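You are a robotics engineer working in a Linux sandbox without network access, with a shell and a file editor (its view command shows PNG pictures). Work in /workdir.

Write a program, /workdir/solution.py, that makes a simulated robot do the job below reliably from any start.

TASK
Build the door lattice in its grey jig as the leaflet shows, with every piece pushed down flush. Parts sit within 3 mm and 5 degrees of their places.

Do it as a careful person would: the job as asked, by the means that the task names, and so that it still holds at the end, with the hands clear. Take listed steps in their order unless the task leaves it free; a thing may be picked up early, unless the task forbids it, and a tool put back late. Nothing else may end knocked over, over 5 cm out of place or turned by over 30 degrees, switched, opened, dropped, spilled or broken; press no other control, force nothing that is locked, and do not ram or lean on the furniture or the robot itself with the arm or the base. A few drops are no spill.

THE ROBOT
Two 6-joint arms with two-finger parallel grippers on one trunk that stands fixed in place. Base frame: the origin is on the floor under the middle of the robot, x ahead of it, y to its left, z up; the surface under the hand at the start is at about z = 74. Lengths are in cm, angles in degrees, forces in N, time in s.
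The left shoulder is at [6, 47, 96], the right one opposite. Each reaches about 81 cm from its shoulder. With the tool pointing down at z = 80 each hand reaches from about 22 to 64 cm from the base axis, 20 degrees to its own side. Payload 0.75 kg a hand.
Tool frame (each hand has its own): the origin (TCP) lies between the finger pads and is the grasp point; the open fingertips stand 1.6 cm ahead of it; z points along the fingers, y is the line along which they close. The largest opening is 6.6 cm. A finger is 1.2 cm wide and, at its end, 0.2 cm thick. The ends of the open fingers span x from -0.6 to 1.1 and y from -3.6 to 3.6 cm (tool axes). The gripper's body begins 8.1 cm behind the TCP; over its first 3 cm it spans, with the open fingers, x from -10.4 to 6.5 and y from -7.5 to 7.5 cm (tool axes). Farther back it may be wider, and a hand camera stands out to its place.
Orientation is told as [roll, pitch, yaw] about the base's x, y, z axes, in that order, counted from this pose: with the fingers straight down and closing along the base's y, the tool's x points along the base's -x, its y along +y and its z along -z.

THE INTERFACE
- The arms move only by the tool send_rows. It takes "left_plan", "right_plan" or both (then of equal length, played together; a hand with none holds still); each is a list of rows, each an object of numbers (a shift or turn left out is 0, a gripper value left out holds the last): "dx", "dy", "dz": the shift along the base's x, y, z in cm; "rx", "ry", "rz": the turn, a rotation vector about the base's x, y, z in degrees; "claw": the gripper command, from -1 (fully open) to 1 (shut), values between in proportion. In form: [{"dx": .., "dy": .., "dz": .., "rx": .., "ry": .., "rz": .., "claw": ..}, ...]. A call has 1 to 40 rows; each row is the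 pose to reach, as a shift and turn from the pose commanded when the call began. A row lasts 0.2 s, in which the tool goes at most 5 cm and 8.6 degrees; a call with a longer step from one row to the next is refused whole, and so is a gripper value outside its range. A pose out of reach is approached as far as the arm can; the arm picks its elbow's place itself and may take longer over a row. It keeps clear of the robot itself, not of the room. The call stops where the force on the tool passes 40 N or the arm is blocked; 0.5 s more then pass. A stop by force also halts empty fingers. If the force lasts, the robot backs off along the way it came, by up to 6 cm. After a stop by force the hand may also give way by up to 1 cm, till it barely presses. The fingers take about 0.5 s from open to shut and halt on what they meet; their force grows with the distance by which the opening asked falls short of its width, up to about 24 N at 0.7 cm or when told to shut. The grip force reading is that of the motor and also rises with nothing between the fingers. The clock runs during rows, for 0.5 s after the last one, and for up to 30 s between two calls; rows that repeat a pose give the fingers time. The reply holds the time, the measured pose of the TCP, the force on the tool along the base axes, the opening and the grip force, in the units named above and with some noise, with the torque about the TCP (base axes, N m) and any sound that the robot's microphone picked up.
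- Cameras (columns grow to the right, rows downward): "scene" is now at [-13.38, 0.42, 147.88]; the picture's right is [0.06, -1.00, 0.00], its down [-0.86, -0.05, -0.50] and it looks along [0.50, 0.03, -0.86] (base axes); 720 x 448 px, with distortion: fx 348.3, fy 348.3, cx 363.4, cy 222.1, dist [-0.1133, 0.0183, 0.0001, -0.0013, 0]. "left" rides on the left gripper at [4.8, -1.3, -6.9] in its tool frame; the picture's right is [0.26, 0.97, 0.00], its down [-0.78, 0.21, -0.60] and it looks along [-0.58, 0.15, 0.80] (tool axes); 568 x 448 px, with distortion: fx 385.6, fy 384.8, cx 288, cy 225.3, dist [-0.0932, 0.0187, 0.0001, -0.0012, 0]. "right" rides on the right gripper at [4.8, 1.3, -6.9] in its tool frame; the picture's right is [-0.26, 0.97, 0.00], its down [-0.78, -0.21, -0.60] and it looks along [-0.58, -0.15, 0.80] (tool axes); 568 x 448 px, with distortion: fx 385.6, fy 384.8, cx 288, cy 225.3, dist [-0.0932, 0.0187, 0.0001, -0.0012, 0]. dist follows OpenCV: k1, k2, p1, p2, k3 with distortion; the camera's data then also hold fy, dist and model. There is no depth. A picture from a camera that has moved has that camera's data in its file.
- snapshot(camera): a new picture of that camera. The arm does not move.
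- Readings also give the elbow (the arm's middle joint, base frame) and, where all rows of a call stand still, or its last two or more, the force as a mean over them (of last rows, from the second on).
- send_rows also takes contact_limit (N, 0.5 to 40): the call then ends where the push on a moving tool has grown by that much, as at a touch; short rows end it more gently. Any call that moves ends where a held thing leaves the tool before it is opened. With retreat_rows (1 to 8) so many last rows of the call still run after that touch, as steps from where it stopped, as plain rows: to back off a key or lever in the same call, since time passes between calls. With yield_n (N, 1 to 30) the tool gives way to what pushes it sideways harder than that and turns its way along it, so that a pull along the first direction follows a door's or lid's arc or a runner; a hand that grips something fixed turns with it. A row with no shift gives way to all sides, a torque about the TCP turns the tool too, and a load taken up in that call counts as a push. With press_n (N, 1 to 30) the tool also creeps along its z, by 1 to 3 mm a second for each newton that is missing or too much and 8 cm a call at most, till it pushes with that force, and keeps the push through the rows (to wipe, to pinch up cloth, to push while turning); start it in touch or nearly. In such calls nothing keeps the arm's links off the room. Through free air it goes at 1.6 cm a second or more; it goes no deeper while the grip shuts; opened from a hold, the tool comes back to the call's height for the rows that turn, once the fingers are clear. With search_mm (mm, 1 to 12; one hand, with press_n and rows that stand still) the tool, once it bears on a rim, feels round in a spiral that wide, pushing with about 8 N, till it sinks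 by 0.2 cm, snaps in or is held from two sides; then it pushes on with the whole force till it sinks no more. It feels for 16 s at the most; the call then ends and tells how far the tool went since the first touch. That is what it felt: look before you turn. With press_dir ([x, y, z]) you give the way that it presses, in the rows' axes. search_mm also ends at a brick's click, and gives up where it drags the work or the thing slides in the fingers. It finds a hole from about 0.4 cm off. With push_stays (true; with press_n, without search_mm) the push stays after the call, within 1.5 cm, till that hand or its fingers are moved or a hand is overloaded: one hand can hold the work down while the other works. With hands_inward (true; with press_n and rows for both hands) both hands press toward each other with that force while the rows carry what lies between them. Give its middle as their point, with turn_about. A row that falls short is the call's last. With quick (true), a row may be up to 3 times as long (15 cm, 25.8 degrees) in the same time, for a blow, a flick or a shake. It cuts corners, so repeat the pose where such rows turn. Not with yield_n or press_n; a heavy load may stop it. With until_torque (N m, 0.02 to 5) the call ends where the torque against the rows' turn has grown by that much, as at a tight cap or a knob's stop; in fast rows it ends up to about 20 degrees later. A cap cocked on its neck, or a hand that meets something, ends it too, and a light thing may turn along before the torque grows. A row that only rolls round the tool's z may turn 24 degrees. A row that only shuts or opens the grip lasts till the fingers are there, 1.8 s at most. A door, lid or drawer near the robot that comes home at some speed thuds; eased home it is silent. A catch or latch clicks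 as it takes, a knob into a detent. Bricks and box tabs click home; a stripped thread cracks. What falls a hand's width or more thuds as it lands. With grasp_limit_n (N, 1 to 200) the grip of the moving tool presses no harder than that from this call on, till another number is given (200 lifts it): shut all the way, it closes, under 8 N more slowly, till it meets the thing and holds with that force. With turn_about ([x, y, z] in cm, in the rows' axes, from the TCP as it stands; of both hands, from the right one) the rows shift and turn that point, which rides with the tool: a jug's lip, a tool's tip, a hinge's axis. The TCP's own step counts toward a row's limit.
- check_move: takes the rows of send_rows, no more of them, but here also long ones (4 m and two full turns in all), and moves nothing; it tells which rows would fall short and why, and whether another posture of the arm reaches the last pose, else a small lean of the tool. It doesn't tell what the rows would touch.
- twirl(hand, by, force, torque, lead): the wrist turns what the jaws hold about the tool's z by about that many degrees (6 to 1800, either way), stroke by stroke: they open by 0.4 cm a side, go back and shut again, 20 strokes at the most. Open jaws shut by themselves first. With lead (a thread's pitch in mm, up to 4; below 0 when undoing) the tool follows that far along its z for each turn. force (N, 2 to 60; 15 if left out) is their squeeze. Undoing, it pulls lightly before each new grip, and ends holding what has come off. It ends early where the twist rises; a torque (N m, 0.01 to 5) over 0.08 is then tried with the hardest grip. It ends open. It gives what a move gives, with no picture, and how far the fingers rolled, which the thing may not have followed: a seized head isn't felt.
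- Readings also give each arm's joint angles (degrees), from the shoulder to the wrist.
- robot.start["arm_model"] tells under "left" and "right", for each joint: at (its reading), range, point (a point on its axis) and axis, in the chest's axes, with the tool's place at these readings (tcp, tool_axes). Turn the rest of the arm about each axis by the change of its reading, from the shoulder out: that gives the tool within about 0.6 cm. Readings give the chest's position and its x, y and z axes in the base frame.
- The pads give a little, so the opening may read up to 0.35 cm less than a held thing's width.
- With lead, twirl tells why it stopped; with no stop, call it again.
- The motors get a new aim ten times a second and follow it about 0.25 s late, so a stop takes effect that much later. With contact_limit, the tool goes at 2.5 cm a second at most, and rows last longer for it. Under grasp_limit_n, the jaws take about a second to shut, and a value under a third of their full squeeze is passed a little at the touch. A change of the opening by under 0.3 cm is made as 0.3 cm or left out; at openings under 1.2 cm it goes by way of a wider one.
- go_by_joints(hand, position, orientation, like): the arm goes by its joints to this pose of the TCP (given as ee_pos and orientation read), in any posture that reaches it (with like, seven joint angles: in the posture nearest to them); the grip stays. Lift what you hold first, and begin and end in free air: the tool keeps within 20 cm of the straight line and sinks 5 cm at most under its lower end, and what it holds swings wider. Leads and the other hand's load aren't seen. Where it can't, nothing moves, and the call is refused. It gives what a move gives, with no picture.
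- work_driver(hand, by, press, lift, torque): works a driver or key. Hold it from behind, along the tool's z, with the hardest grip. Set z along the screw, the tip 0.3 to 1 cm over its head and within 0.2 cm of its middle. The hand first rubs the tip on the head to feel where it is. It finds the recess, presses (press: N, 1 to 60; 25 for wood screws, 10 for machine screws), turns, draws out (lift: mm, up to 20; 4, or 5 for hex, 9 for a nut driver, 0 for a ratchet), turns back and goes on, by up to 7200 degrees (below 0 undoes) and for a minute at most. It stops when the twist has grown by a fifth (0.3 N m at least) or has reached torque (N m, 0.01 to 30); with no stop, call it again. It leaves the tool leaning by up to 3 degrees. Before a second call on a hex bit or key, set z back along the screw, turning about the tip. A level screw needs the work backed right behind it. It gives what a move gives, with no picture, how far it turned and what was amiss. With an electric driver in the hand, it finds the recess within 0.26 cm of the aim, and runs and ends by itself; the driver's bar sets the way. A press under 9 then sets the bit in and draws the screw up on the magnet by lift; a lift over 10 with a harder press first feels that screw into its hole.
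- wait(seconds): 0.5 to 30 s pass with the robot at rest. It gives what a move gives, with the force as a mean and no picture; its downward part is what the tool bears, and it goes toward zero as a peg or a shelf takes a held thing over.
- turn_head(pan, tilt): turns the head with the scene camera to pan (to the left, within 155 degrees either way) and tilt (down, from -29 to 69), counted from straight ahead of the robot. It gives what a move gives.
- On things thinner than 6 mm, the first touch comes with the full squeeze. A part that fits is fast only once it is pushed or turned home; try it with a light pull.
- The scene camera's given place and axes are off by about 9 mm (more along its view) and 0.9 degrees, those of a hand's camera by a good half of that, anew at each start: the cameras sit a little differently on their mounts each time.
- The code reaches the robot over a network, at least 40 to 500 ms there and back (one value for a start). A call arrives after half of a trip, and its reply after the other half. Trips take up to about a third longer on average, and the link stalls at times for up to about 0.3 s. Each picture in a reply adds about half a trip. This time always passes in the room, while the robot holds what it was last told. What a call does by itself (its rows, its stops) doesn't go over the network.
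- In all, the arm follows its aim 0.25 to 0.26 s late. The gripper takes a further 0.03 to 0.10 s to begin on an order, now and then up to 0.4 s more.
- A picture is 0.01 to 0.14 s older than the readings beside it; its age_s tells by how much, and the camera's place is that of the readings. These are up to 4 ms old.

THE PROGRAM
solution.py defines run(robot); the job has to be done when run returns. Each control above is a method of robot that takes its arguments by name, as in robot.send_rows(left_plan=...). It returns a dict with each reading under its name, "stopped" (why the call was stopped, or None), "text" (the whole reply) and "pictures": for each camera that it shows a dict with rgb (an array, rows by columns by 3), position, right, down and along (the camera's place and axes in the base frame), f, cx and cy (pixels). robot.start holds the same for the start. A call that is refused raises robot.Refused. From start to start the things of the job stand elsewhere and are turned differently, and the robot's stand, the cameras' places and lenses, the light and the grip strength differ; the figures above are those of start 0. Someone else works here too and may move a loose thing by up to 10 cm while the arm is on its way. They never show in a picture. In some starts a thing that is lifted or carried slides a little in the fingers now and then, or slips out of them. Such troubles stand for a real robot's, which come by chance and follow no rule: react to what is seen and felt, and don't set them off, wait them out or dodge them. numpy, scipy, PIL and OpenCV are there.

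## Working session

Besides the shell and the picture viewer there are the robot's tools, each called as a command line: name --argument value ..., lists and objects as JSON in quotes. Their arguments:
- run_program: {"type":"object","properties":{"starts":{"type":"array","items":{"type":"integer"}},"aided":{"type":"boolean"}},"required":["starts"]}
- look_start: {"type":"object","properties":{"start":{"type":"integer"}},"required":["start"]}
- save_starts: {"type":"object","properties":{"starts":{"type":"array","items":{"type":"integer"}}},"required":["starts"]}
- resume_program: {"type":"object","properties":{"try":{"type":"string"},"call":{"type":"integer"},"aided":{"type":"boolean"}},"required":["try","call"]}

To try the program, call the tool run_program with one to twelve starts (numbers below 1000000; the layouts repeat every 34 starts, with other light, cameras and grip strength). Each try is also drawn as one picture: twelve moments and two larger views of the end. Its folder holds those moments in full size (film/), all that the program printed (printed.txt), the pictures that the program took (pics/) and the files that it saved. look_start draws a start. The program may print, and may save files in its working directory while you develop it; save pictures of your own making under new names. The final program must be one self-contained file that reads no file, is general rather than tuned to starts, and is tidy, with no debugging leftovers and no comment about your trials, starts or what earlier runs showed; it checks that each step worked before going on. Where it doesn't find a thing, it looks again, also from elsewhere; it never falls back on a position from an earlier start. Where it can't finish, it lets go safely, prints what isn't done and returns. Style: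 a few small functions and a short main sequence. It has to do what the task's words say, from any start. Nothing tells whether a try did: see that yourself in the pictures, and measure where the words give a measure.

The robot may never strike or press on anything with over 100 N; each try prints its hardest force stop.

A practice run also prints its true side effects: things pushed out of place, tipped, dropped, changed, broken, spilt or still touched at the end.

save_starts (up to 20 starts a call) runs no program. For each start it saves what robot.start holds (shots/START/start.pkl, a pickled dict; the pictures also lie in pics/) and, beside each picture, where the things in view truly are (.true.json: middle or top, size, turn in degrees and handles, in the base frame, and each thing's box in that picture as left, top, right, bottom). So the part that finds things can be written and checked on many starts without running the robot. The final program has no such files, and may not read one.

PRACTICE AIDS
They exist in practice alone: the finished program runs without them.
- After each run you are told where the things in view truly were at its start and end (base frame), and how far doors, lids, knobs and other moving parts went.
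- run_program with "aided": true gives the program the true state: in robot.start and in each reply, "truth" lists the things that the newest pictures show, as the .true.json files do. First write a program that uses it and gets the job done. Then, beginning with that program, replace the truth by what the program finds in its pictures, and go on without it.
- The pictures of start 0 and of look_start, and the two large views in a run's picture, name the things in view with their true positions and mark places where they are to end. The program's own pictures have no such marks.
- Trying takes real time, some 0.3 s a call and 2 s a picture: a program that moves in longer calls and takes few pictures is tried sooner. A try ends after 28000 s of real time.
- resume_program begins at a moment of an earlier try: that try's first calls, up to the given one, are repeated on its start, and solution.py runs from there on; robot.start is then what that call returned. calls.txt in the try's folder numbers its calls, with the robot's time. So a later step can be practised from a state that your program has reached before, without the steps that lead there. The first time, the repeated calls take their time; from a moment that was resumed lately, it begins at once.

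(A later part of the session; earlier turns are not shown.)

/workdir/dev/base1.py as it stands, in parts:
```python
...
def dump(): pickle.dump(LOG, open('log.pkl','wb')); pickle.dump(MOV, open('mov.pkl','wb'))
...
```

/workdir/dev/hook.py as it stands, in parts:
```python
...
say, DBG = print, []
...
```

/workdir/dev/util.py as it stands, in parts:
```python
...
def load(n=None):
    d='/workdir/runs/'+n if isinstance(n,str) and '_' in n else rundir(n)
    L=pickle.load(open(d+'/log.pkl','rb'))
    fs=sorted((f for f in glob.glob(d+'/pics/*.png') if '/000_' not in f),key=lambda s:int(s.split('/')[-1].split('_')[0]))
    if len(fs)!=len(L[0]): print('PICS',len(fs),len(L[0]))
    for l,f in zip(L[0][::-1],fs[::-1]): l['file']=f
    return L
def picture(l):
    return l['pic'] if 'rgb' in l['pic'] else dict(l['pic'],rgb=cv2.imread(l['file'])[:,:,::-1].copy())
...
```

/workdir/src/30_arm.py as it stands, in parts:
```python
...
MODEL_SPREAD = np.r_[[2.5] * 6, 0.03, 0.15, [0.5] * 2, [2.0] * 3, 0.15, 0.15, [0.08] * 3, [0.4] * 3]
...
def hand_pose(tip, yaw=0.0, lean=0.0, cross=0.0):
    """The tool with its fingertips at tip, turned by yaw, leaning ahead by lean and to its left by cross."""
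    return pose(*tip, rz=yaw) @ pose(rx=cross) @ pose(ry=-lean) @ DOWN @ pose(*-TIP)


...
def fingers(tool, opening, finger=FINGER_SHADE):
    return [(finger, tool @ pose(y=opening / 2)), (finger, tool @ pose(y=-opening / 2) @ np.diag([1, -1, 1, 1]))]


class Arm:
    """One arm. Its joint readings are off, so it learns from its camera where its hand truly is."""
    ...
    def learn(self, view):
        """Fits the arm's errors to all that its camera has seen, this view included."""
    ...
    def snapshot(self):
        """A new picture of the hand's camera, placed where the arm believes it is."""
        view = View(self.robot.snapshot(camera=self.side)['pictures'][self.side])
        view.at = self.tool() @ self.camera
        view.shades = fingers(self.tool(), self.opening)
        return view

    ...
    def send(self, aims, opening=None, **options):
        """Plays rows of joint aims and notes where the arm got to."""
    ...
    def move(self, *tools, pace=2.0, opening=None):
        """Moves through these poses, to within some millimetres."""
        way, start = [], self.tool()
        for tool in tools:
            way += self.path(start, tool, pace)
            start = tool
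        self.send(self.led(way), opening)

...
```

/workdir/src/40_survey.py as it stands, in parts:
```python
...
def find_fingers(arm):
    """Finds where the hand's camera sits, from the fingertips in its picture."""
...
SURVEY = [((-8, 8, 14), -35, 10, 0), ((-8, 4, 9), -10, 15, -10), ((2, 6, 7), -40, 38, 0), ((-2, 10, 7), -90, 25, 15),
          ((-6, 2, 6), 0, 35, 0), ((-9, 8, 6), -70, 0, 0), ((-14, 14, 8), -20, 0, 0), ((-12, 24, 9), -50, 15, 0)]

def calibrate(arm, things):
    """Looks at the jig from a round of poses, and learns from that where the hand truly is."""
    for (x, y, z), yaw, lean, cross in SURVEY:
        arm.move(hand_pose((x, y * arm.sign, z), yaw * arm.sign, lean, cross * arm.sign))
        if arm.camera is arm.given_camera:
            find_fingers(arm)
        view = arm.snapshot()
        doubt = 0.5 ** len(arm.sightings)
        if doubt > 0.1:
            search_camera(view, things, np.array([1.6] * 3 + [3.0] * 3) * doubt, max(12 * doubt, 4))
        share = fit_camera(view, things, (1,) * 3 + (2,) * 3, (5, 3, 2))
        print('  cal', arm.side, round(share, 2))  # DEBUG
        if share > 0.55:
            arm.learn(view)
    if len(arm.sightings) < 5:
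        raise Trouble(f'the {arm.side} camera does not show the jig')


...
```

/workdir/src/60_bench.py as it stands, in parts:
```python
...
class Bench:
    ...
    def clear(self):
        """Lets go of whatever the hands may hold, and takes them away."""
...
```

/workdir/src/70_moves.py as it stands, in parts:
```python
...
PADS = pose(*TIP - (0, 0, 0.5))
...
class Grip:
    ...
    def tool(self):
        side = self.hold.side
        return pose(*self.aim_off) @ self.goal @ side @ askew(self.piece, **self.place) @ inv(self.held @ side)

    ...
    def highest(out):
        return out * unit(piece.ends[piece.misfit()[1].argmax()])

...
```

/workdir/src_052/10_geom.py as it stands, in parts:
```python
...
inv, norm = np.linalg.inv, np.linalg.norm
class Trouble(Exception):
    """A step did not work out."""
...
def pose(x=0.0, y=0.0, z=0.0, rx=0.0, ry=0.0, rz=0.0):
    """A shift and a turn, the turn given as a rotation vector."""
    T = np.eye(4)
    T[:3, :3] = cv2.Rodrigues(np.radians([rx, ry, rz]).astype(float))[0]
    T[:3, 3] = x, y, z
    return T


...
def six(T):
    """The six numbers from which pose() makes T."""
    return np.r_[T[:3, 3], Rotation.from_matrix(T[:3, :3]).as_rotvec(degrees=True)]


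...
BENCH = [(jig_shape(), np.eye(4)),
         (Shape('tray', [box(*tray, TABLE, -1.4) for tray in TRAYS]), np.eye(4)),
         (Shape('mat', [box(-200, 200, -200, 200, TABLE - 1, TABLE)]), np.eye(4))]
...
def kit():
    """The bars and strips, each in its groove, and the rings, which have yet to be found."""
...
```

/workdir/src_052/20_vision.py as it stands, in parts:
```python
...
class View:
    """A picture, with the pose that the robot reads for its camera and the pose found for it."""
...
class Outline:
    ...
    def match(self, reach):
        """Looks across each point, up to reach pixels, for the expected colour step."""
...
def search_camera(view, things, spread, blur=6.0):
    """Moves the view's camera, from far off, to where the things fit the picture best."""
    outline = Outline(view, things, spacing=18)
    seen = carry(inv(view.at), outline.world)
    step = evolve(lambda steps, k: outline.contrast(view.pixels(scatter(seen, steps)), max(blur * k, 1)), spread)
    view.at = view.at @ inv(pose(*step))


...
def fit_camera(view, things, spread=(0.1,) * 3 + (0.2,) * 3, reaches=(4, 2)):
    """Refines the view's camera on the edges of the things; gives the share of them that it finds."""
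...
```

```bash
cd /workdir && cp -r src src_060 && python3 - <<'EOF'
import re
p='/workdir/src/40_survey.py'; s=open(p).read()
a=s.index('def calibrate(arm, things):'); 
new='''def place_camera(arm, view, things):
    """Finds from the jig where a hand's camera truly is, searching from ever farther off; gives whether it does."""
    believed, spread = view.at, np.array([1.6] * 3 + [3.0] * 3)
    doubt, best = 0.5 ** min(len(arm.sightings), 2), (0.0, believed)
    for offset in np.random.default_rng(0).normal(size=(16, 6)) * np.linspace(0, spread, 16):
        view.at = believed @ pose(*offset)
        for k in (doubt, 0.4 * doubt, 0):
            view.shades = fingers(view.at @ inv(arm.camera), arm.opening)
            if k:
                search_camera(view, things, k * spread, max(12 * k, 2.5))
        best = max(best, (fit_camera(view, things, (1,) * 3 + (2,) * 3, (5, 3, 2)), view.at), key=lambda fit: fit[0])
        if best[0] > 0.82:
            break
    share, view.at = best
    print('  cal', arm.side, round(share, 2), six(inv(believed) @ view.at), offset)  # DEBUG
    return share > 0.65


def calibrate(arm, things):
    """Looks at the jig from a round of poses, and learns from that where the hand truly is."""
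    for (x, y, z), yaw, lean, cross in 2 * SURVEY:
        arm.move(hand_pose((x, y * arm.sign, z), yaw * arm.sign, lean, cross * arm.sign))
        if arm.camera is arm.given_camera:
            find_fingers(arm)
        view = arm.snapshot()
        if place_camera(arm, view, things):
            arm.learn(view)
        if len(arm.sightings) == len(SURVEY):
            break
    if len(arm.sightings) < 5:
        raise Trouble(f'the {arm.side} camera does not show the jig')


def find_end_stop(arm):
    """Finds, in free air over the jig, how far the shoulder goes down; its end stop is not quite where it reads."""
    q = np.array([-45 * arm.sign, 65, 24, 0, 32, 0], float)
    arm.move(arm.tool(q))
    for q[1] in np.linspace(65.7, arm.highest[1], 8):
        arm.send([q])
        if arm.q[1] < q[1] - 0.8:
            arm.highest[1] = arm.q[1] - 0.3
            break
    print('  end stop', arm.side, q[1], arm.q[1], arm.highest[1])  # DEBUG
'''
open(p,'w').write(s[:a]+new)
EOF
cat > dev/c4.py <<'EOF'
exec(open('/workdir/dev/util.py').read())
import builtins; say=builtins.print
LINES=[]
def print(*a): LINES.append(a)
D=pickle.load(open('/workdir/tmp/cal.pkl','rb'))
things=BENCH+[(p.shape,p.at) for p in kit() if not p.lost]
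pert=float(sys.argv[1]); part=int(sys.argv[2]); N=int(sys.argv[3]); rng=np.random.default_rng(part)
for key,d in list(D.items())[part::2]:
    a=Arm.__new__(Arm); vars(a).update(d['arm']); a.opening=6.6; a.sightings=[]; a.model=np.zeros(20+1)[:len(MODEL_SPREAD)]
    if pert: a.model[:6]=rng.normal(size=6)*pert*np.array([.5,.5,.5,1,1,1])
    LINES.clear(); t=time.time()
    for i in range(N):
        a.q=d['qs'][i]; v=View(picture(d['ls'][i])); v.at=a.tool()@a.camera
        if place_camera(a,v,things): a.learn(v)
    err=max(norm((a.tool(q)-a.tool(q,d['ref']))[:3,3]) for q in d['qs'][:N]) if d['ref'] is not None else -1
    say(*key,*[f'{l[2]}{"*" if l[4].any() else " "}' for l in LINES],round(err,3),LINES[0][3],round(time.time()-t,1))
EOF
export OMP_NUM_THREADS=1 OPENBLAS_NUM_THREADS=1; (python3 dev/c4.py 0 0 8 > tmp/c40.txt & python3 dev/c4.py 0 1 8 > tmp/c41.txt; wait); cat tmp/c40.txt tmp/c41.txt
```

```text
042_start68 left 0.98  0.97  0.99  0.99  1.0  0.99  0.97  0.88  -1 [ 0.87 -0.47 -0.76  1.49 -0.15 -2.25] 4.0
042_start69 left 0.97  0.96  0.98  0.98  0.96  0.97  0.92  0.87  -1 [ 3.58  0.11 -0.59  2.24 -5.11  2.19] 3.8
042_start70 left 0.98  0.97  0.98  0.99  0.92  0.99  0.93  0.87  -1 [ 2.41 -0.17 -0.63  3.06 -0.59 -1.41] 3.9
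042_start71 left 0.98  0.95  0.98  0.99  0.85  0.97  0.91  0.94  -1 [ 0.07  0.71  0.52  0.81  2.35 -3.44] 3.9
042_start72 left 0.98  0.97  0.98  0.98  0.88  0.95  0.93  0.86  -1 [-0.88 -0.4  -0.56  1.14  0.84 -2.76] 4.0
042_start73 left 0.98  0.97  0.98  0.98  0.87  0.98  0.93  0.87  -1 [-1.57  1.06  1.34 -2.28 -1.03  0.64] 4.2
042_start74 left 0.98  0.94  0.93  0.97  0.85  0.95  0.93  0.84  -1 [ 0.47  0.34  0.11  0.04  1.05 -3.76] 4.2
042_start75 left 0.98  0.89  0.8* 0.99  0.91  0.98  0.9  0.81* -1 [ 1.13 -0.63 -0.6   0.24  1.92  0.68] 16.2
042_start76 left 0.97  0.95  0.98  0.98  0.92  0.96  0.94  0.89  -1 [-0.93  0.49  0.67 -0.18 -1.66  1.88] 4.0
042_start77 left 0.97  0.97  0.98  0.99  0.83* 0.97  0.95  0.85  -1 [ 0.33  0.55 -0.06  3.17 -1.59 -3.18] 4.5
043_start78 left 0.98  0.94  0.91  0.95  0.93  0.93  0.95  0.93  -1 [ 2.3   2.05  1.62  0.79 -4.82  0.14] 4.0
043_start79 left 0.99  0.98  1.0  1.0  0.99  0.99  0.93  0.97  -1 [-0.83 -0.79 -0.3  -3.88  0.27  0.7 ] 3.8
043_start80 left 0.99  0.97  0.99  0.98  1.0  0.98  0.96  0.89  -1 [-0.36 -0.23  0.28 -1.92  0.23  5.42] 3.7
043_start81 left 0.98  0.84  0.79* 0.94  0.87  0.95  0.84  0.89  -1 [ 1.71 -0.34 -0.36  0.43  2.12 -0.94] 8.8
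043_start82 left 0.97  0.94  0.92  0.96  0.85  0.96  0.91  0.88  -1 [-0.23 -0.07  0.29 -0.25  0.48  3.94] 4.3
043_start83 left 0.94  0.9  0.87  0.91  0.91  0.9  0.85  0.83  -1 [-0.64 -0.37 -0.13 -1.45 -0.47  1.14] 3.8
043_start84 left 0.96  0.96  0.98  0.96  0.97  0.95  0.94  0.89  -1 [ 1.29  1.33  0.8   1.95 -1.76 -1.67] 4.0
043_start85 left 0.98  0.96  0.98  0.98  0.83  0.96  0.9  0.87  -1 [-0.28  0.3   0.71 -1.46  3.23  2.57] 3.9
043_start86 left 0.98  0.94  0.98  0.99  0.87  0.98  0.91  0.88  -1 [ 1.29 -1.19 -1.24 -0.31  0.83 -1.52] 3.8
043_start87 left 0.99  0.94  0.93  0.99  0.91  0.99  0.96  0.94  -1 [-0.46 -1.5  -1.19 -1.62 -0.09  5.17] 3.9
051_start104 left 0.97  0.97  0.99  1.0  0.95  0.98  0.94  0.87  0.091 [ 0.78  1.59  1.15  2.96 -2.23 -0.38] 3.9
051_start108 left 0.99  0.95  0.93  0.98  0.88  0.97  0.94  0.9  0.082 [ 1.44 -0.61 -0.88  0.07  0.9  -3.9 ] 4.0
051_start112 left 0.97  0.94  0.94  0.92  0.9  0.95  0.92  0.84  0.092 [ 0.29  0.84  0.26  1.1  -4.5   0.01] 4.0
051_start118 left 0.98  0.97  0.99  0.99  0.99  0.98  0.95  0.96  0.092 [ 2.5  -0.99 -1.69  1.93 -0.77 -2.22] 3.8
052_start103 left 0.97  0.96  0.98  0.98  0.93  0.97  0.93  0.87  0.093 [ 1.43  0.37 -0.23  2.15 -4.63  2.19] 3.9
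052_start106 left 0.99  0.96  0.94  0.96  0.85  0.96  0.94  0.9  0.094 [ 2.31  0.32  0.11  0.7  -0.61 -1.56] 3.9
052_start109 left 0.98  0.84  0.78* 0.98  0.9  0.97  0.9  0.89  0.085 [ 1.46 -0.51 -0.59  0.58  2.56  0.44] 8.4
052_start112 left 0.98  0.94  0.93  0.91  0.91  0.93  0.93  0.84  0.095 [ 0.27  0.81  0.27  1.1  -4.48  0.01] 4.1
052_start113 left 0.99  0.98  0.99  0.98  0.98  0.98  0.97  0.95  0.083 [ 0.95  0.07  0.44 -3.19  0.14  1.52] 3.7
052_start115 left 0.98  0.87  0.86  0.99  0.97  0.94  0.9  0.9  0.13 [-0.54  0.93  1.22  0.4   2.25 -1.6 ] 3.8
052_start120 left 0.98  0.94  0.95  0.99  0.87  0.98  0.91  0.87  0.071 [-1.8  -1.19 -1.07 -0.09  0.69 -1.7 ] 3.8
052_start121 left 0.97  0.89  0.86  0.97  0.86  0.95  0.88  0.81* 0.04 [-0.    0.01  0.3  -1.53 -0.22  5.36] 11.8
054_start109 left 0.98  0.86  0.8* 0.98  0.89  0.97  0.88  0.89  -1 [ 1.44 -0.51 -0.62  0.57  2.57  0.43] 8.5
055_start102 left 0.99  0.97  0.99  0.98  0.98  0.98  0.95  0.87  0.08 [ 1.65  0.26 -0.08  1.54  0.21 -2.47] 4.0
055_start105 left 0.99  0.97  0.99  0.99  0.87  0.97  0.95  0.95  0.093 [-0.51 -0.07 -0.13  0.41  2.65 -3.3 ] 4.1
055_start106 left 0.98  0.96  0.93  0.96  0.85  0.96  0.93  0.89  0.094 [ 2.28  0.34  0.11  0.7  -0.63 -1.57] 4.0
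055_start107 left 0.96  0.96  0.97  0.97  0.86  0.92  0.88  0.87  0.101 [ 0.27  0.27  0.25 -1.99 -0.27 -0.1 ] 4.2
055_start110 left 0.98  0.97  0.99  0.97  0.96  0.98  0.97  0.86  0.057 [ 0.87 -1.14 -1.14 -0.04 -0.11  0.56] 3.8
055_start111 left 0.99  0.95  0.99  0.99  0.84  0.98  0.95  0.86  0.099 [-1.25  1.09  0.59  3.35 -2.17 -2.5 ] 3.9
055_start114 left 0.98  0.97  0.98  0.97  0.97  0.97  0.91  0.94  0.073 [-0.49 -0.61 -0.18 -2.07 -0.15  5.22] 4.1
055_start73 left 0.99  0.96  0.98  0.98  0.86  0.98  0.93  0.88  0.099 [-1.56  1.01  1.36 -2.26 -1.06  0.63] 4.1
059_start116 left 0.99  0.97  0.99  0.97  0.9  0.99  0.96  0.86  0.067 [ 1.13  0.9   1.38 -0.62  0.4   3.29] 3.8
059_start117 left 0.96  0.94  0.92  0.93  0.94  0.93  0.95  0.93  0.048 [-1.72  0.49  0.78 -1.05 -0.06  0.96] 3.8
059_start119 left 0.98  0.97  0.98  0.98  0.86  0.98  0.92  0.94  0.063 [-0.31  0.01  0.52 -1.27  3.21  2.38] 4.4
059_start136 left 0.98  0.96  0.97  0.98  0.99  0.96  0.9  0.87  0.069 [ 0.14  1.29  1.16  1.13 -0.44 -1.97] 4.1
059_start137 left 0.97  0.97  0.98  0.97  0.96  0.98  0.91  0.88  0.072 [ 1.72  2.25  1.71  2.3  -5.66  3.28] 4.5
059_start138 left 0.98  0.98  0.99  0.99  0.9  0.97  0.95  0.88  0.07 [ 0.9  -2.01 -2.62  2.87 -0.2  -1.48] 4.2
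059_start139 left 0.98  0.98  0.99  0.98  0.86  0.98  0.95  0.9  0.086 [-1.4  -2.09 -2.3   0.73  1.8  -3.09] 4.5
059_start140 left 0.97  0.97  0.96  0.95  0.85  0.94  0.93  0.85  0.058 [ 0.42  0.96  0.93  0.29  0.17 -1.93] 4.0
059_start141 left 0.96  0.97  0.98  0.98  0.85  0.97  0.86  0.86  0.071 [ 1.11 -0.34 -0.39 -2.11 -0.07 -0.4 ] 4.3
059_start142 left 0.9  0.94  0.94  0.97  0.87  0.94  0.85  0.84  -1 [-0.97 -0.28 -0.45 -0.08 -0.18 -3.24] 4.1
059_start143 left 0.97  0.9  0.91  0.98  0.88  0.97  0.91  0.82  0.073 [ 1.33 -0.99 -0.95  0.31  1.21  0.77] 4.0
059_start144 left 0.98  0.97  0.99  0.98  0.97  0.98  0.97  0.85  0.081 [-0.92 -0.18 -0.02 -0.05 -1.11  1.44] 4.2
042_start68 right 0.9  0.91  0.96  0.82  0.96  0.9  0.93  0.92  -1 [ 0.47 -0.09 -0.46  1.27  2.86  1.51] 4.0
042_start69 right 0.96  0.97  0.98  0.91  0.97  0.98  0.95  0.96  -1 [ 2.76  0.68  1.07 -1.31 -1.56 -0.62] 3.8
042_start70 right 0.97  0.97  0.99  0.95  0.91  1.0  0.94  0.95  -1 [ 1.72  0.2   0.32 -0.86  0.96  3.11] 3.8
042_start71 right 0.97  0.97  0.99  0.91  0.91  0.99  0.93  0.92  -1 [-0.22  0.79  0.75  0.4  -0.21  0.11] 4.1
042_start72 right 0.97  0.96  0.97  0.93  0.85  0.99  0.94  0.92  -1 [-0.77 -0.46 -0.56  0.05  2.68 -1.37] 4.0
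042_start73 right 0.95  0.97  0.98  0.93  0.85  0.98  0.93  0.94  -1 [-2.27  0.73  0.21  2.95 -2.07  2.58] 4.3
042_start74 right 0.98  0.95  0.96  0.92  0.92  0.99  0.9  0.9  -1 [0.25 0.5  0.24 0.01 2.05 5.51] 4.3
042_start75 right 0.95  0.88  0.86  0.86  0.88  0.92  0.87  0.85  -1 [ 1.72 -0.15  0.36 -1.04 -0.7  -2.48] 4.1
042_start76 right 0.95  0.97  0.98  0.95  0.89  0.99  0.95  0.91  -1 [-1.46 -0.01 -0.07  0.99 -0.14  1.96] 4.0
042_start77 right 0.87  0.96  0.98  0.95  0.84  0.99  0.95  0.94  -1 [-0.89 -0.04 -0.57  0.7   1.79  4.46] 4.0
043_start78 right 0.96  0.92  0.94  0.92  0.83  0.99  0.93  0.94  -1 [-0.9   2.02  2.16  0.81  0.21 -0.47] 3.9
043_start79 right 0.98  0.97  0.98  0.93  0.99  0.97  0.94  0.93  -1 [ 0.64 -0.25 -0.16 -1.3  -0.02  2.61] 4.0
043_start80 right 0.97  0.97  0.96  0.94  0.99  0.98  0.95  0.93  -1 [ 0.46 -0.1   0.29 -1.56 -0.34 -2.9 ] 4.0
043_start81 right 0.97  0.87  0.81* 0.9  0.93  0.97  0.9  0.88  -1 [ 1.97  0.57  0.64  0.55 -1.03  2.97] 8.0
043_start82 right 0.93  0.96  0.98  0.92  0.84  0.99  0.92  0.92  -1 [ 0.41 -0.09  0.23  0.21 -3.86 -7.09] 4.0
043_start83 right 0.95  0.88  0.86  0.91  0.82  0.97  0.79* 0.9  -1 [-0.34 -0.38 -0.53 -0.38  2.62  0.75] 9.8
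043_start84 right 0.96  0.97  0.97  0.93  0.98  0.98  0.95  0.91  -1 [ 0.05  0.98  1.16 -0.08 -2.57 -3.2 ] 4.2
043_start85 right 0.97  0.97  0.98  0.94  0.91  1.0  0.93  0.93  -1 [-0.92  0.85  0.49  2.19  1.6   1.48] 4.1
043_start86 right 0.97  0.96  0.93  0.97  0.9  0.97  0.96  0.91  -1 [ 2.04 -0.36 -0.13 -0.59  1.41 -0.04] 4.1
043_start87 right 0.97  0.95  0.93  0.9  0.86  0.97  0.94  0.89  -1 [ 0.78 -0.95 -0.92  0.37  2.14 -1.7 ] 4.3
051_start104 right 0.95  0.97  0.97  0.94  0.9  0.98  0.95  0.93  0.077 [-1.14  0.56  0.47 -0.8   0.33  3.92] 4.3
051_start108 right 0.98  0.93  0.96  0.92  0.91  0.99  0.92  0.93  0.038 [ 1.86  0.39 -0.05  0.53  2.31  5.49] 4.3
051_start112 right 0.97  0.94  0.97  0.92  0.84  0.98  0.9  0.94  0.041 [-1.07  0.27  0.31  0.67  0.23 -0.34] 4.2
051_start118 right 0.98  0.99  0.97  0.97  0.99  0.99  0.96  0.93  0.033 [ 3.12 -0.12  0.19  0.14 -2.3  -3.47] 4.1
052_start103 right 0.97  0.97  0.97  0.96  0.96  0.98  0.93  0.93  0.055 [ 0.83 -0.    0.36 -1.62 -1.69 -0.9 ] 4.0
052_start106 right 0.97  0.95  0.94  0.96  0.88  0.98  0.92  0.91  0.044 [ 1.33  1.1   1.15 -0.03  0.71 -0.1 ] 3.9
052_start109 right 0.94* 0.9  0.85  0.83  0.88  0.93  0.86  0.89  0.093 [ 1.83  0.21  0.79 -0.72 -0.27 -2.91] 4.3
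052_start112 right 0.98  0.93  0.96  0.91  0.83  0.99  0.9  0.94  0.049 [-1.07  0.28  0.3   0.68  0.25 -0.34] 4.1
052_start113 right 0.94  0.95  0.97  0.89  0.99  0.98  0.93  0.9  0.078 [ 1.53  0.99  1.12 -1.31 -0.75  3.  ] 4.1
052_start115 right 0.96  0.82* 0.81* 0.86  0.93  0.96  0.83  0.9  0.044 [-1.16  0.82  0.72  0.49 -0.89  2.59] 11.2
052_start120 right 0.93  0.96  0.93  0.94  0.89  0.98  0.93  0.9  0.051 [-0.22 -1.55 -1.59 -0.1   1.05 -0.01] 4.1
052_start121 right 0.96  0.92  0.88  0.88  0.86  0.96  0.9  0.92  0.078 [-0.04  0.23  0.35  0.17  1.2  -1.54] 4.2
054_start109 right 0.95* 0.8* 0.86  0.83  0.89  0.94  0.87  0.89  -1 [ 1.82  0.19  0.78 -0.69 -0.28 -2.93] 8.3
055_start102 right 0.98  0.96  1.0  0.93  1.0  0.99  0.96  0.96  0.022 [0.42 0.85 0.63 1.22 3.11 1.24] 4.0
055_start105 right 0.97  0.96  0.98  0.91  0.92  0.99  0.96  0.94  0.127 [ 0.04  0.03 -0.05  0.24 -0.17  0.41] 4.2
055_start106 right 0.98  0.95  0.94  0.95  0.88  0.98  0.92  0.92  0.057 [ 1.32  1.11  1.11 -0.03  0.72 -0.11] 4.0
055_start107 right 0.97  0.96  0.98  0.92  0.84  0.98  0.9  0.95  0.084 [-0.2   1.02  0.73  2.6  -0.92  1.74] 4.1
055_start110 right 0.96  0.97  0.99  0.92  0.87  0.97  0.95  0.96  0.035 [ 1.36 -0.21 -0.07  0.74  1.33  0.71] 4.0
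055_start111 right 0.94  0.96  0.99  0.93  0.82* 0.94  0.83  0.93  0.051 [-2.46 -0.58 -1.01  0.96  1.33  4.67] 8.6
055_start114 right 0.97  0.96  0.97  0.95  0.99  0.99  0.94  0.92  0.075 [ 0.78 -0.37 -0.03 -1.29 -0.73 -3.1 ] 4.1
055_start73 right 0.95  0.97  0.97  0.93  0.86  0.98  0.93  0.94  0.04 [-2.26  0.76  0.22  3.01 -2.13  2.56] 4.3
059_start116 right 0.97  0.98  0.99  0.92  0.83  1.0  0.94  0.92  0.041 [ 0.51  1.32  1.83  0.06 -4.18 -7.  ] 4.1
059_start117 right 0.96  0.9  0.89  0.91  0.82  0.98  0.91  0.9  0.063 [-1.89 -0.18 -0.36 -0.55  2.6   0.64] 3.9
059_start119 right 0.97  0.97  0.99  0.93  0.89  0.99  0.9  0.93  0.049 [-0.81  0.63  0.31  2.57  1.76  1.23] 4.0
059_start136 right 0.97  0.95  0.99  0.91  0.99  0.98  0.91  0.95  0.085 [-1.82  1.05  0.51  1.32  2.82  1.63] 4.2
059_start137 right 0.97  0.96  0.97  0.93  0.98  0.99  0.94  0.92  0.051 [-0.53  1.25  1.61 -1.78 -1.98 -0.17] 4.2
059_start138 right 0.98  0.96  0.94  0.93  0.9  1.0  0.92  0.96  0.065 [ 2.45 -1.88 -1.91 -0.78  0.63  3.22] 4.3
059_start139 right 0.97  0.97  0.98  0.92  0.93  0.99  0.96  0.94  0.061 [ 1.36 -2.15 -2.28  0.11 -0.4   0.86] 4.1
059_start140 right 0.95  0.95  0.99  0.92  0.82* 0.99  0.91  0.95  0.075 [-0.85  0.95  0.89 -0.05  1.83 -0.49] 8.2
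059_start141 right 0.96  0.95  0.97  0.92  0.85  0.97  0.87  0.92  0.064 [ 0.87  1.04  0.73  2.96 -0.54  1.34] 4.2
059_start142 right 0.94  0.93  0.96  0.91  0.89  0.98  0.84  0.92  -1 [-0.26 -0.73 -1.17  0.11  1.45  6.23] 4.4
059_start143 right 0.92  0.87  0.81* 0.91  0.92  0.94  0.89  0.88  0.068 [ 1.99 -0.41  0.14 -0.87 -0.24 -2.32] 8.9
059_start144 right 0.95  0.98  0.96  0.93  0.88  0.99  0.96  0.92  0.059 [-0.79 -0.37 -0.47  0.96 -0.07  1.6 ] 4.3
```

```bash
cd /workdir && export OMP_NUM_THREADS=1 OPENBLAS_NUM_THREADS=1; (python3 dev/c4.py 2.0 0 3 > tmp/c40.txt & python3 dev/c4.py 2.0 1 3 > tmp/c41.txt; wait); cat tmp/c40.txt tmp/c41.txt | wc -l; cat tmp/c40.txt tmp/c41.txt | awk '{a=$3+0; b=$4+0; c=$5+0; if (a<0.82||b<0.78||c<0.76) print}'; echo; cat tmp/c40.txt tmp/c41.txt | awk '$3 ~ /\*/' | wc -l
```

```text
106

6
```

```bash
cd /workdir && cat dev/k3.py; python3 dev/k3.py 059_start136 'strip 7' 70 170
```

```text
# k3.py run piece [max lines] : the story of one piece
import sys,re
sys.path.insert(0,'/workdir/dev')
import numpy as np
from scipy.spatial.transform import Rotation as R
L=open(f'/workdir/runs/{sys.argv[1]}/dbg.txt').read().split('\n'); name=sys.argv[2]; N=int(sys.argv[3]) if len(sys.argv)>3 else 30
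def P(s):
    v=np.array(s.split(),float); M=R.from_rotvec(v[3:],degrees=True).as_matrix()
    return f'({v[0]:.1f},{v[1]:.1f},{v[2]:.2f} y{np.degrees(np.arctan2(M[1,0],M[0,0])):.0f} p{np.degrees(np.arcsin(M[2,0])):.0f} r{np.degrees(np.arctan2(M[2,1],M[2,2])):.0f})'
on=False; out=[]; 
for i,l in enumerate(L):
    if re.match(name+' (left|right)',l) or (not on and (l.startswith('    measure '+name) or l.startswith('    seek '+name))): on=True
    if on and (l.startswith('POINT '+name+' done') or l.startswith('GAVE UP')): break
    if not on: continue
    b=re.findall(r'\[([^\]]*)\]',l)
    if re.match(name+' (left|right) drag',l): out.append('DRAG '+l.split()[2][0]+' '+re.sub(' +',' ',' | '.join(b)))
    elif re.match(name+' (left|right)',l): out.append(l[len(name)+1:].split('[')[0]+'->'+','.join(b[0].split()[:2])+' c'+l.split()[-1]+':')
    elif not out: out.append('')
    if l.startswith('    measure') or l.startswith('    sight'): out[-1]+=f' {l.split()[0][0].upper()}{L[i+1].split()[1]} {l.split()[3]}{P(b[1])}'
    elif l.startswith('      drag'): out[-1]+=' d'+re.sub(' +',' ',' '.join(b[0].split()[:3]))
    elif l.startswith('    thread'): out[-1]+=' TH'+l.split()[3]+' '+' '.join(b[0].split()[:3])
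    elif l.startswith('    seek'): out[-1]+=' k'+l.split()[5]
    elif l.startswith('DROP'): out[-1]+=' DROP'+P(b[0])
    elif l.startswith('      gripped'): out[-1]+=' g'+l.split()[1]
    elif l.startswith('   push'): out[-1]+=' P'
    elif 'STOP' in l or 'SAYS' in l: out[-1]+=' !!'+l.strip()[:110]
    elif l.startswith(name+':'): out[-1]+=' T:'+l.split(': ')[1][-22:]
print('==',*sys.argv[1:3]); print('\n'.join(o[:int(sys.argv[4]) if len(sys.argv)>4 else 520] for o in out[:N]))
== 059_start136 strip 7
right (0, 0.0, 0.0, 0, 25) ->-6.6,6.6 c2.2: M100 0.94(4.3,-24.8,-1.00 y-0 p-0 r-0) g0.43 S101 0.58(-6.8,6.6,2.52 y45 p-0 r-1) S102 0.41(-6.9,6.8,1.37 y45 p0 r-0) S103 0.4
right (0, 0.0, 0.0, 180, 25) ->-6.6,6.6 c2.3: M105 0.16(-19.8,0.3,-1.29 y87 p-0 r-0) M106 0.32(-19.4,-0.0,-0.87 y75 p-5 r1) k1.0 M107 0.58(-19.4,3.4,-1.76 y-11 p0 r34)
left (-90, -1.4, 0.0, 0, 0) ->-19.,0. c1.5: M108 0.07(-19.2,3.4,-1.75 y-11 p0 r-146) M109 0.71(-18.7,3.4,-2.10 y-10 p-0 r33) k0.99 M110 0.47(-18.8,2.9,-1.46 y-9 p-1 r-128
DRAG l -13.75 -3.84 -1.18 | -0. 11.97 -0. | -9.16 -34.19 -29.05 d0.03 -0.1 -0.42 !!STOP 2586 stopped in row 13 (left hand): the force on the tool changed by as much as wa
```

```bash
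cd /workdir && n=$(grep -n "^strip 7 right" runs/059_start136/dbg.txt | head -1 | cut -d: -f1); sed -n "$n,+75p" runs/059_start136/dbg.txt | cut -c1-200 | grep -v "look \|  # "; cat dev/s2.py
```

```text
strip 7 right (0, 0.0, 0.0, 0, 25) [-6.6  6.6 -0.1] 2.2
    measure strip 7 0.94 [ 0.   -0.01  0.    0.    0.01 -0.06] [  4.3  -24.8   -1.     0.     0.01  -0.06]
      settle [-0.02  0.06 -0.02]
      gripped 0.43 [ 0.13  0.06 -0.   -0.22  0.29  0.18]
POINT strip 7 held 1208
    sight strip 7 0.58 [-0.06 -0.    0.04  0.75 -0.25 -0.01] [-6.83  6.64  2.52 -1.04 -0.28 44.5 ]
      settle [ 0.11 -0.07 -0.16]
      settle [-0.05  0.02 -0.13]
      go up=1.05 -> [ 0.11  0.01  1.48 -0.16 -0.75  0.07] 1.48
      go up=1.33 down=2 -> [ 0.02 -0.01  1.47 -0.15 -0.26  0.12] 1.47
      go up=1.32 down=2 -> [ 0.03 -0.01  1.46 -0.06 -0.26  0.07] 1.46
      go along=[ 0.2 -0.2  0.   0.   0. ] aside=[ 0.   0.   0.2 -0.2  0. ] ahead=[ 1. -1.  0.  0.  0.] left=[ 0.  0.  1. -1.  0.] -> [-0.05 -0.02  1.46 -0.24 -0.14 -0.12] 1.46
      go up=1.31 down=2 -> [-0.04 -0.03  1.41 -0.15 -0.15  0.02] 1.41
      go along=[ 0.2 -0.2  0.   0.   0. ] aside=[ 0.   0.   0.2 -0.2  0. ] ahead=[ 1.5 -1.5  0.   0.   0. ] left=[ 0.   0.   1.5 -1.5  0. ] -> [ 0.01 -0.01  1.36 -0.15 -0.14 -0.07] 1.36
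      go up=1.21 down=2 -> [ 0.08  0.02  1.34 -0.22  0.16 -0.06] 1.34
      go along=[ 0.2 -0.2  0.   0.   0. ] aside=[ 0.   0.   0.2 -0.2  0. ] ahead=[ 2. -2.  0.  0.  0.] left=[ 0.  0.  2. -2.  0.] -> [ 0.03 -0.    1.27 -0.15 -0.14 -0.07] 1.27
      go up=1.17 ahead=0 left=0 down=0 -> [ 0.05  0.02  1.26 -0.06 -0.15 -0.02] 1.26
    sight strip 7 0.41 [-0.08  0.36 -0.19  0.2  -0.19  0.03] [-6.87  6.85  1.37 -0.09 -0.5  44.79]
      settle [-0.29  0.21 -0.3 ]
      settle [-0.27  0.17 -0.15]
      settle [-0.3   0.15 -0.35]
      settle [-0.24  0.14  0.13]
      go up=1.05 -> [ 0.02  0.32  1.45  0.3  -0.    0.71] 1.45
      go up=1.3 down=2 -> [-0.02  0.33  1.46  0.3   0.1   0.72] 1.46
      go up=1.31 down=2 -> [-0.    0.33  1.45  0.21  0.1   0.68] 1.44
      go along=[ 0.2 -0.2  0.   0.   0. ] aside=[ 0.   0.   0.2 -0.2  0. ] ahead=[ 1. -1.  0.  0.  0.] left=[ 0.  0.  1. -1.  0.] -> [-0.02  0.31  1.57  0.03  0.02  0.48] 1.57
      go up=1.42 down=2 -> [-0.01  0.3   1.47  0.21  0.1   0.68] 1.46
      go along=[ 0.2 -0.2  0.   0.   0. ] aside=[ 0.   0.   0.2 -0.2  0. ] ahead=[ 1.5 -1.5  0.   0.   0. ] left=[ 0.   0.   1.5 -1.5  0. ] -> [-0.02  0.3   1.67  0.12  0.11  0.55] 1.67
      go up=1.52 down=2 -> [-0.01  0.31  1.43  0.13  0.31  0.66] 1.43
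      go along=[ 0.2 -0.2  0.   0.   0. ] aside=[ 0.   0.   0.2 -0.2  0. ] ahead=[ 2. -2.  0.  0.  0.] left=[ 0.  0.  2. -2.  0.] -> [-0.02  0.31  1.66  0.04  0.22  0.52] 1.66
      go up=1.51 down=2 -> [0.03 0.32 1.43 0.22 0.41 0.63] 1.42
      go along=[ 0.2 -0.2  0.   0.   0. ] aside=[ 0.   0.   0.2 -0.2  0. ] ahead=[ 2.2 -2.2  0.   0.   0. ] left=[ 0.   0.   2.2 -2.2  0. ] -> [-0.03  0.31  1.53  0.03  0.12  0.5 ] 1.53
      go up=1.43 ahead=0 left=0 down=0 -> [-0.01  0.32  1.38  0.12  0.21  0.64] 1.38
    sight strip 7 0.44 [ 0.32 -0.01 -0.14 -0.   -0.66 -0.05] [-7.07  6.52  1.25  0.4  -0.42 45.52]
      settle [-0.46 -0.1  -0.45]
      settle [-0.44 -0.01 -0.57]
      settle [-0.35  0.02  0.1 ]
      settle [-0.34  0.02 -0.03]
   STOP 1254 stopped in row 3 (right hand): the force on the tool passed its limit at 40 N (the readings are from after the stop); the commanded pose is now the measured one
    sight strip 7 0.28 [-0.26  0.01  0.12  0.06 -5.92  0.04] [-18.59  -0.28   2.85   4.28  -5.48  87.95]
      settle [1.24 0.28 2.53]
      settle [1.29 0.76 2.43]
      settle [1.27 1.11 2.16]
      settle [1.09 1.21 1.84]
      go up=-0.15 -> [-0.43  1.24  2.02 -1.96 -2.6  -0.73] 2.06
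strip 7 right (0, 0.0, 0.0, 180, 25) [-6.6  6.6 -0.1] 2.3
    measure strip 7 0.16 [ 0.26 -0.25  0.01 -0.01  0.   -3.06] [-19.75   0.26  -1.29  -0.01  -0.    86.94]
    measure strip 7 0.32 [ -0.02  -0.59   0.03   1.4    4.9  -14.81] [-19.41  -0.02  -0.87  -2.66   4.78  75.13]
    seek strip 7 -20.0 0.0 1.0 [-21.69   0.19   0.52  -0.06   0.07  -8.39]
    measure strip 7 0.58 [ 1.76  3.5  -2.27 33.95 -0.89 -2.07] [-19.44   3.4   -1.76  33.78  -3.3  -10.23]
strip 7 left (-90, -1.4, 0.0, 0, 0) [-19.   0.   3.] 1.5
    measure strip 7 0.07 [   0.2     0.      0.   -179.98    0.24   -0.05] [ -19.24    3.36   -1.75 -145.55   13.63   -4.32]
# s2.py half scale cols run:k:view[:raw] ... : crops around the measured piece, with its outline
exec(open('/workdir/dev/util.py').read())
ims=[];C={}; half,scale=int(sys.argv[1]),int(sys.argv[2])
for a in sys.argv[4:]:
    run,k,i,*raw=a.split(':')
    if run not in C: C[run]=load(run)
    vs,th=seen_views(C[run][0],C[run][4][int(k)]); v=vs[int(i)]
    im=overlay(v,th,[len(th)-1],scale,False,dots=not raw)
    u=(v.pixels(carry(inv(v.at),th[-1][1][:3,3]))*scale).astype(int); h=half*scale
    im=cv2.copyMakeBorder(im,h,h,h,h,0); u=np.clip(u,0,np.array(im.shape[1::-1])-2*h-1)
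    im=np.ascontiguousarray(im[u[1]:u[1]+2*h,u[0]:u[0]+2*h][::-1,::-1]); cv2.putText(im,a[4:],(5,20),0,0.6,(0,255,255),2); ims.append(im)
mont(ims,int(sys.argv[3]),'/workdir/tmp/s.png')
```

```bash
cd /workdir && cat > dev/v1.py <<'EOF'
# v1.py run... : gathers all sight cases
exec(open('/workdir/dev/util.py').read())
import re
out=[]
for run in sys.argv[1:]:
    try: L=load(run)
    except Exception as e: print(run,e); continue
    if not L[5]: continue
    S=pickle.loads(list(L[5].values())[0]); cam={d['side']:d['camera'] for d in S['arms']}
    T=open(f'/workdir/runs/{run}/dbg.txt').read().split('\n'); leg=None; nth=0
    for i,l in enumerate(T):
        if re.match(r'(bar|strip|ring) \d (left|right) \(',l): leg=l.split('[')[0]; nth=0
        if l.startswith('    sight'):
            k=int(T[i+1].split()[1]); b=[np.array(x.split(),float) for x in re.findall(r'\[([^\]]*)\]',l)]
            s=L[4][k]; side=L[0][s['views'][1]['i']]['cam']
            pads=s['views'][1]['at']@inv(cam[side])@PADS; final=s['things'][-1][1]; between=inv(pads@pose(*b[0]))@final
            out.append(dict(run=run,k=k,name=s['name'],leg=leg,nth=nth,share=float(l.split()[3]),shift=b[0],pads=pads,between=between,final=final)); nth+=1
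pickle.dump(out,open('/workdir/tmp/sights.pkl','wb')); print(len(out))
for c in out:
    if c['share']<0.56 or abs(c['shift'][1])>0.12 or norm(c['shift'][:3])>0.3: print(c['run'],c['k'],c['leg'],c['nth'],c['share'],c['shift'],round(c['final'][2,3],2))
EOF
python3 dev/v1.py $(ls runs | grep -E "^(055|059)")
```

```text
890
055_start102 127 strip 7 right (0, 0.0, 0.0, 0, 25)  0 0.53 [-0.01  0.   -0.04  0.33 -0.57 -0.07] 2.73
055_start102 128 strip 7 right (0, 0.0, 0.0, 0, 25)  1 0.5 [ 0.04  0.    0.04  0.15 -0.22  0.35] 1.09
055_start105 63 strip 4 right (0, 1.0, 0.0, 180, 0)  0 0.45 [-0.1   0.02 -0.01  0.07  0.19  0.02] 2.6
055_start105 83 strip 7 right (0, 0.0, 0.0, 0, 25)  1 0.46 [-0.03  0.3  -0.15 -0.01 -3.13  0.03] 1.4
055_start105 84 strip 7 right (0, 0.0, 0.0, 0, 25)  2 0.54 [ 0.01 -0.29  0.14  0.12 -3.73  0.07] 1.19
055_start105 103 ring 2 right (0, 0, 0, 90, 38)  0 0.91 [0.17 0.   0.4  0.19 2.33 0.02] 2.18
055_start106 3 bar 1 right (0, 11.3, 0.4, 90, 34)  0 0.88 [-0.28 -0.07  0.32 -0.38 -1.2  -0.43] 2.73
055_start106 14 bar 4 left (0, 0, 0, 0, 20)  0 0.53 [-0.06 -0.06 -0.1  -0.01 -0.25 -0.04] 3.02
055_start107 51 strip 2 right (0, 2.2, -0.4, -90, 25)  0 0.94 [-0.35  0.01  0.24 -0.61  3.6   1.67] 2.41
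055_start107 104 ring 2 right (0, 0, 0, 90, 38)  1 0.91 [ 0.19 -0.04  0.31  0.34  2.91 -0.21] 0.79
055_start110 3 bar 1 right (0, 11.3, 0.4, 90, 34)  0 0.83 [-0.2  -0.09  0.32 -0.38 -1.   -0.19] 2.39
055_start110 80 strip 6 right (0, 1.4, 0.0, 180, 25)  1 0.54 [ 0.02  0.05  0.08  0.06 -1.25 -0.19] 1.13
055_start110 87 strip 7 right (0, 0.0, 0.0, 0, 25)  1 0.48 [ 0.02  0.    0.05  0.06 -0.53  0.04] 1.48
055_start110 88 strip 7 right (0, 0.0, 0.0, 0, 25)  2 0.53 [-0.07  0.    0.01  0.4  -1.72  0.47] 1.25
055_start111 63 strip 3 left (0, 1.0, 0.0, 180, 10)  0 0.79 [-0.07  0.02  0.3   0.21  1.7  -0.12] 2.35
055_start111 100 ring 1 right (0, 0, 0, 90, 41)  0 0.97 [0.05 0.01 0.33 0.01 2.04 0.1 ] 2.69
055_start114 3 bar 1 right (0, 11.3, 0.4, 90, 34)  0 0.87 [-0.34 -0.06  0.29 -0.27 -1.24 -0.39] 2.5
055_start114 106 strip 7 right (0, 0.0, 0.0, 180, 25)  1 0.55 [ 0.   -0.01  0.05  0.06 -2.7   0.12] 1.21
055_start73 3 bar 1 right (0, 11.3, 0.4, 90, 34)  0 0.82 [-0.17 -0.04  0.29 -0.07 -1.01 -0.4 ] 2.22
055_start73 60 bar 8 right (0, 1.5, 0.0, 180, 0)  1 0.78 [-0.01  0.15 -0.02 -0.11 -0.56 -0.39] 1.26
055_start73 82 strip 2 right (0, 2.2, -0.4, -90, 25)  0 0.95 [-0.4   0.02  0.23 -0.45  2.47  1.11] 2.16
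055_start73 83 strip 2 right (0, 2.2, -0.4, -90, 25)  1 0.96 [-0.06 -0.13 -0.03  0.17 -0.36  0.09] 1.23
055_start73 89 strip 2 right (0, 2.2, -0.4, -90, 30)  0 0.86 [-0.23  0.03  0.24 -0.07 -0.37  0.19] 2.11
055_start73 96 strip 2 right (0, 2.2, -0.4, -90, 25)  0 0.85 [-0.31  0.03  0.34 -0.16  0.22 -0.03] 2.05
055_start73 100 strip 2 right (0, 2.2, -0.4, -90, 25)  4 0.84 [ 0.21 -0.01 -0.42  0.09 -3.15  0.35] 2.94
055_start73 103 strip 2 right (0, 2.2, -0.4, -90, 25)  0 0.84 [-0.17  0.02  0.25 -0.13  0.29  0.2 ] 2.14
059_start116 3 bar 1 right (0, 11.3, 0.4, 90, 34)  0 0.89 [-0.23 -0.04  0.24 -0.39 -2.05 -0.39] 2.71
059_start116 8 bar 2 right (0, 8.0, 0.0, 180, 30)  0 0.8 [-0.3   0.01  0.12  0.02 -1.18 -0.33] 2.95
059_start116 26 bar 5 left (0, 6.7, 0.0, 180, 10)  0 0.67 [-0.19  0.05  0.37 -0.35 -0.37 -0.37] 2.29
059_start116 66 strip 2 right (0, 2.2, -0.4, -90, 25)  1 0.74 [ 0.01 -0.25  0.18  1.06 -2.07 -1.08] 1.29
059_start116 67 strip 2 right (0, 2.2, -0.4, -90, 25)  2 0.73 [-0.1   0.34 -0.09 -0.2  -2.01  0.91] 1.6
059_start116 75 strip 2 left (0, 2.7, 0.0, 180, 0)  0 0.97 [ 0.04 -0.    0.32 -0.03  0.3  -0.  ] 2.43
059_start116 166 strip 7 right (0, 0.0, 0.0, 0, 20)  2 0.52 [ 0.    0.07 -0.32  0.37  2.13 -0.17] 1.79
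059_start116 167 strip 7 right (0, 0.0, 0.0, 0, 20)  3 0.46 [-0.08  0.07  0.05 -0.03 -3.1  -0.04] 1.27
059_start116 173 strip 8 right (0, 0.0, 0.0, 0, 0)  0 0.68 [ 0.15  0.01  0.44 -0.07 -0.25 -0.03] 2.13
059_start117 85 strip 7 right (0, 0.0, 0.0, 0, 25)  1 0.54 [-0.08 -0.01 -0.02  0.   -0.13  0.05] 1.2
059_start119 3 bar 1 right (0, 11.3, 0.4, 90, 38)  0 0.9 [-0.23 -0.05  0.21 -0.56 -1.4  -0.4 ] 2.49
059_start119 98 strip 8 right (0, 0.0, 0.0, 0, 10)  0 0.5 [-0.04 -0.01 -0.02  0.01 -2.23  0.  ] 2.84
059_start136 18 bar 4 left (0, 0, 0, 0, 20)  0 0.51 [ 0.04 -0.05 -0.09  0.01 -0.06 -0.01] 3.02
059_start136 19 bar 4 left (0, 0, 0, 0, 20)  1 0.54 [ 0.03  0.01 -0.   -0.23 -0.15 -0.12] 3.05
059_start136 80 strip 4 right (0, 1.0, 0.0, 180, 0)  0 0.51 [ 0.   -0.   -0.01  0.06 -0.29  0.03] 2.71
059_start136 94 strip 6 right (0, 1.4, 0.0, 180, 25)  0 0.53 [-0.06  0.02  0.01 -0.12 -0.18 -0.09] 2.55
059_start136 102 strip 7 right (0, 0.0, 0.0, 0, 25)  1 0.41 [-0.08  0.36 -0.19  0.2  -0.19  0.03] 1.37
059_start136 103 strip 7 right (0, 0.0, 0.0, 0, 25)  2 0.44 [ 0.32 -0.01 -0.14 -0.   -0.66 -0.05] 1.25
059_start136 104 strip 7 right (0, 0.0, 0.0, 0, 25)  3 0.28 [-0.26  0.01  0.12  0.06 -5.92  0.04] 2.85
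059_start136 131 bar 1 right (180, -1.5, 0.0, 0, 0)  0 0.28 [ 0.43  0.06 -0.17  0.02 -0.15  0.37] 3.01
059_start136 132 bar 1 left (90, -6.7, 0.0, 0, 0)  0 0.73 [-0.04  0.02 -0.41 -0.09 -4.6   0.29] 2.0
059_start136 152 bar 1 right (180, 1.5, 0.0, 0, 0)  0 0.57 [ 0.15 -0.05  0.26  0.   -1.37 -0.05] 2.63
059_start136 153 bar 1 left (90, -5.2, 0.0, 0, 0)  0 0.37 [-0.18 -0.04  0.41 -0.25  6.2   0.07] 0.99
059_start137 77 strip 4 right (0, 1.0, 0.0, 180, 0)  0 0.54 [ 0.07  0.01  0.04  0.23 -0.18 -0.04] 2.51
059_start137 97 strip 7 right (0, 0.0, 0.0, 0, 25)  1 0.53 [ 0.01 -0.03 -0.02  0.46  0.01  0.05] 1.15
059_start138 90 strip 7 right (0, 0.0, 0.0, 0, 25)  1 0.54 [-0.07  0.01  0.    0.1  -0.44  0.07] 1.16
059_start138 107 ring 2 right (0, 0, 0, -90, 38)  0 0.9 [ 0.2  -0.    0.25  0.15  0.45 -0.  ] 2.11
059_start138 119 ring 4 right (0, 0, 0, -90, 10)  0 0.94 [-0.02 -0.    0.57  0.07  0.52 -0.03] 2.43
059_start139 3 bar 1 right (0, 11.3, 0.4, 90, 34)  0 0.88 [-0.2  -0.06  0.33 -0.31 -1.31 -0.69] 2.24
059_start139 96 ring 1 right (0, 0, 0, 90, 41)  0 0.98 [-0.01 -0.    0.31  0.08  2.62 -0.  ] 2.63
059_start140 3 bar 1 right (0, 11.3, 0.4, 90, 34)  0 0.84 [-0.3  -0.02  0.18 -0.25 -3.09 -0.06] 2.51
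059_start140 68 strip 4 right (0, 1.0, 0.0, 180, 0)  0 0.47 [-0.08  0.01  0.01  0.49 -0.28  0.03] 2.71
059_start140 90 strip 7 right (0, 0.0, 0.0, 0, 25)  2 0.51 [-0.02 -0.   -0.07  0.03 -0.99  0.1 ] 1.35
059_start140 93 strip 7 right (0, 0.0, 0.0, 180, 25)  0 0.43 [-0.04  0.02 -0.    0.44 -2.06  0.36] 1.28
059_start141 3 bar 1 right (0, 11.3, 0.4, 90, 34)  0 0.8 [-0.24 -0.04  0.25  0.01 -1.28 -0.26] 2.34
059_start141 61 strip 3 left (0, 1.0, 0.0, 180, 10)  0 0.48 [-0.21  0.    0.05 -0.04 -1.44  0.02] 2.77
059_start141 68 strip 4 right (0, 1.0, 0.0, 180, 0)  0 0.55 [-0.01  0.01 -0.02 -0.15  0.01  0.11] 2.71
059_start141 79 strip 5 left (0, 2.7, 0.0, 180, 30)  4 0.16 [-0.49 -0.21 -0.89 -0.21  9.78 -0.02] 3.5
059_start143 3 bar 1 right (0, 11.3, 0.4, 90, 34)  0 0.86 [-0.19 -0.05  0.33 -0.01 -1.31 -0.11] 2.31
059_start143 98 strip 7 right (0, 0.0, 0.0, 0, 25)  1 0.51 [ 0.12 -0.01  0.14  0.04 -1.08  0.01] 1.03
059_start144 3 bar 1 right (0, 11.3, 0.4, 90, 34)  0 0.85 [-0.31 -0.05  0.25 -0.09 -2.02 -0.36] 2.85
059_start144 67 strip 4 right (0, 1.0, 0.0, 180, 0)  0 0.48 [-0.01 -0.01 -0.01 -0.    0.11 -0.03] 2.62
059_start144 87 strip 7 right (0, 0.0, 0.0, 0, 25)  1 0.44 [ 0.23  0.3  -0.28  0.28 -2.98 -0.04] 1.39
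059_start144 88 strip 7 right (0, 0.0, 0.0, 0, 25)  2 0.46 [-0.13 -0.01 -0.03 -0.04 -6.99 -0.16] 1.2
059_start144 89 strip 7 right (0, 0.0, 0.0, 0, 25)  3 0.5 [-0.37 -0.23  0.18  0.08  0.61 -0.22] 1.54
```

```bash
cd /workdir && python3 dev/s2.py 110 2 4 059_start136:102:0:r 059_start136:102:0 059_start136:102:1:r 059_start136:102:1 059_start144:87:0:r 059_start144:87:0 059_start144:87:1:r 059_start144:87:1 055_start102:128:0:r 055_start102:128:0 055_start102:128:1:r 055_start102:128:1
```

```text
(no output)
```

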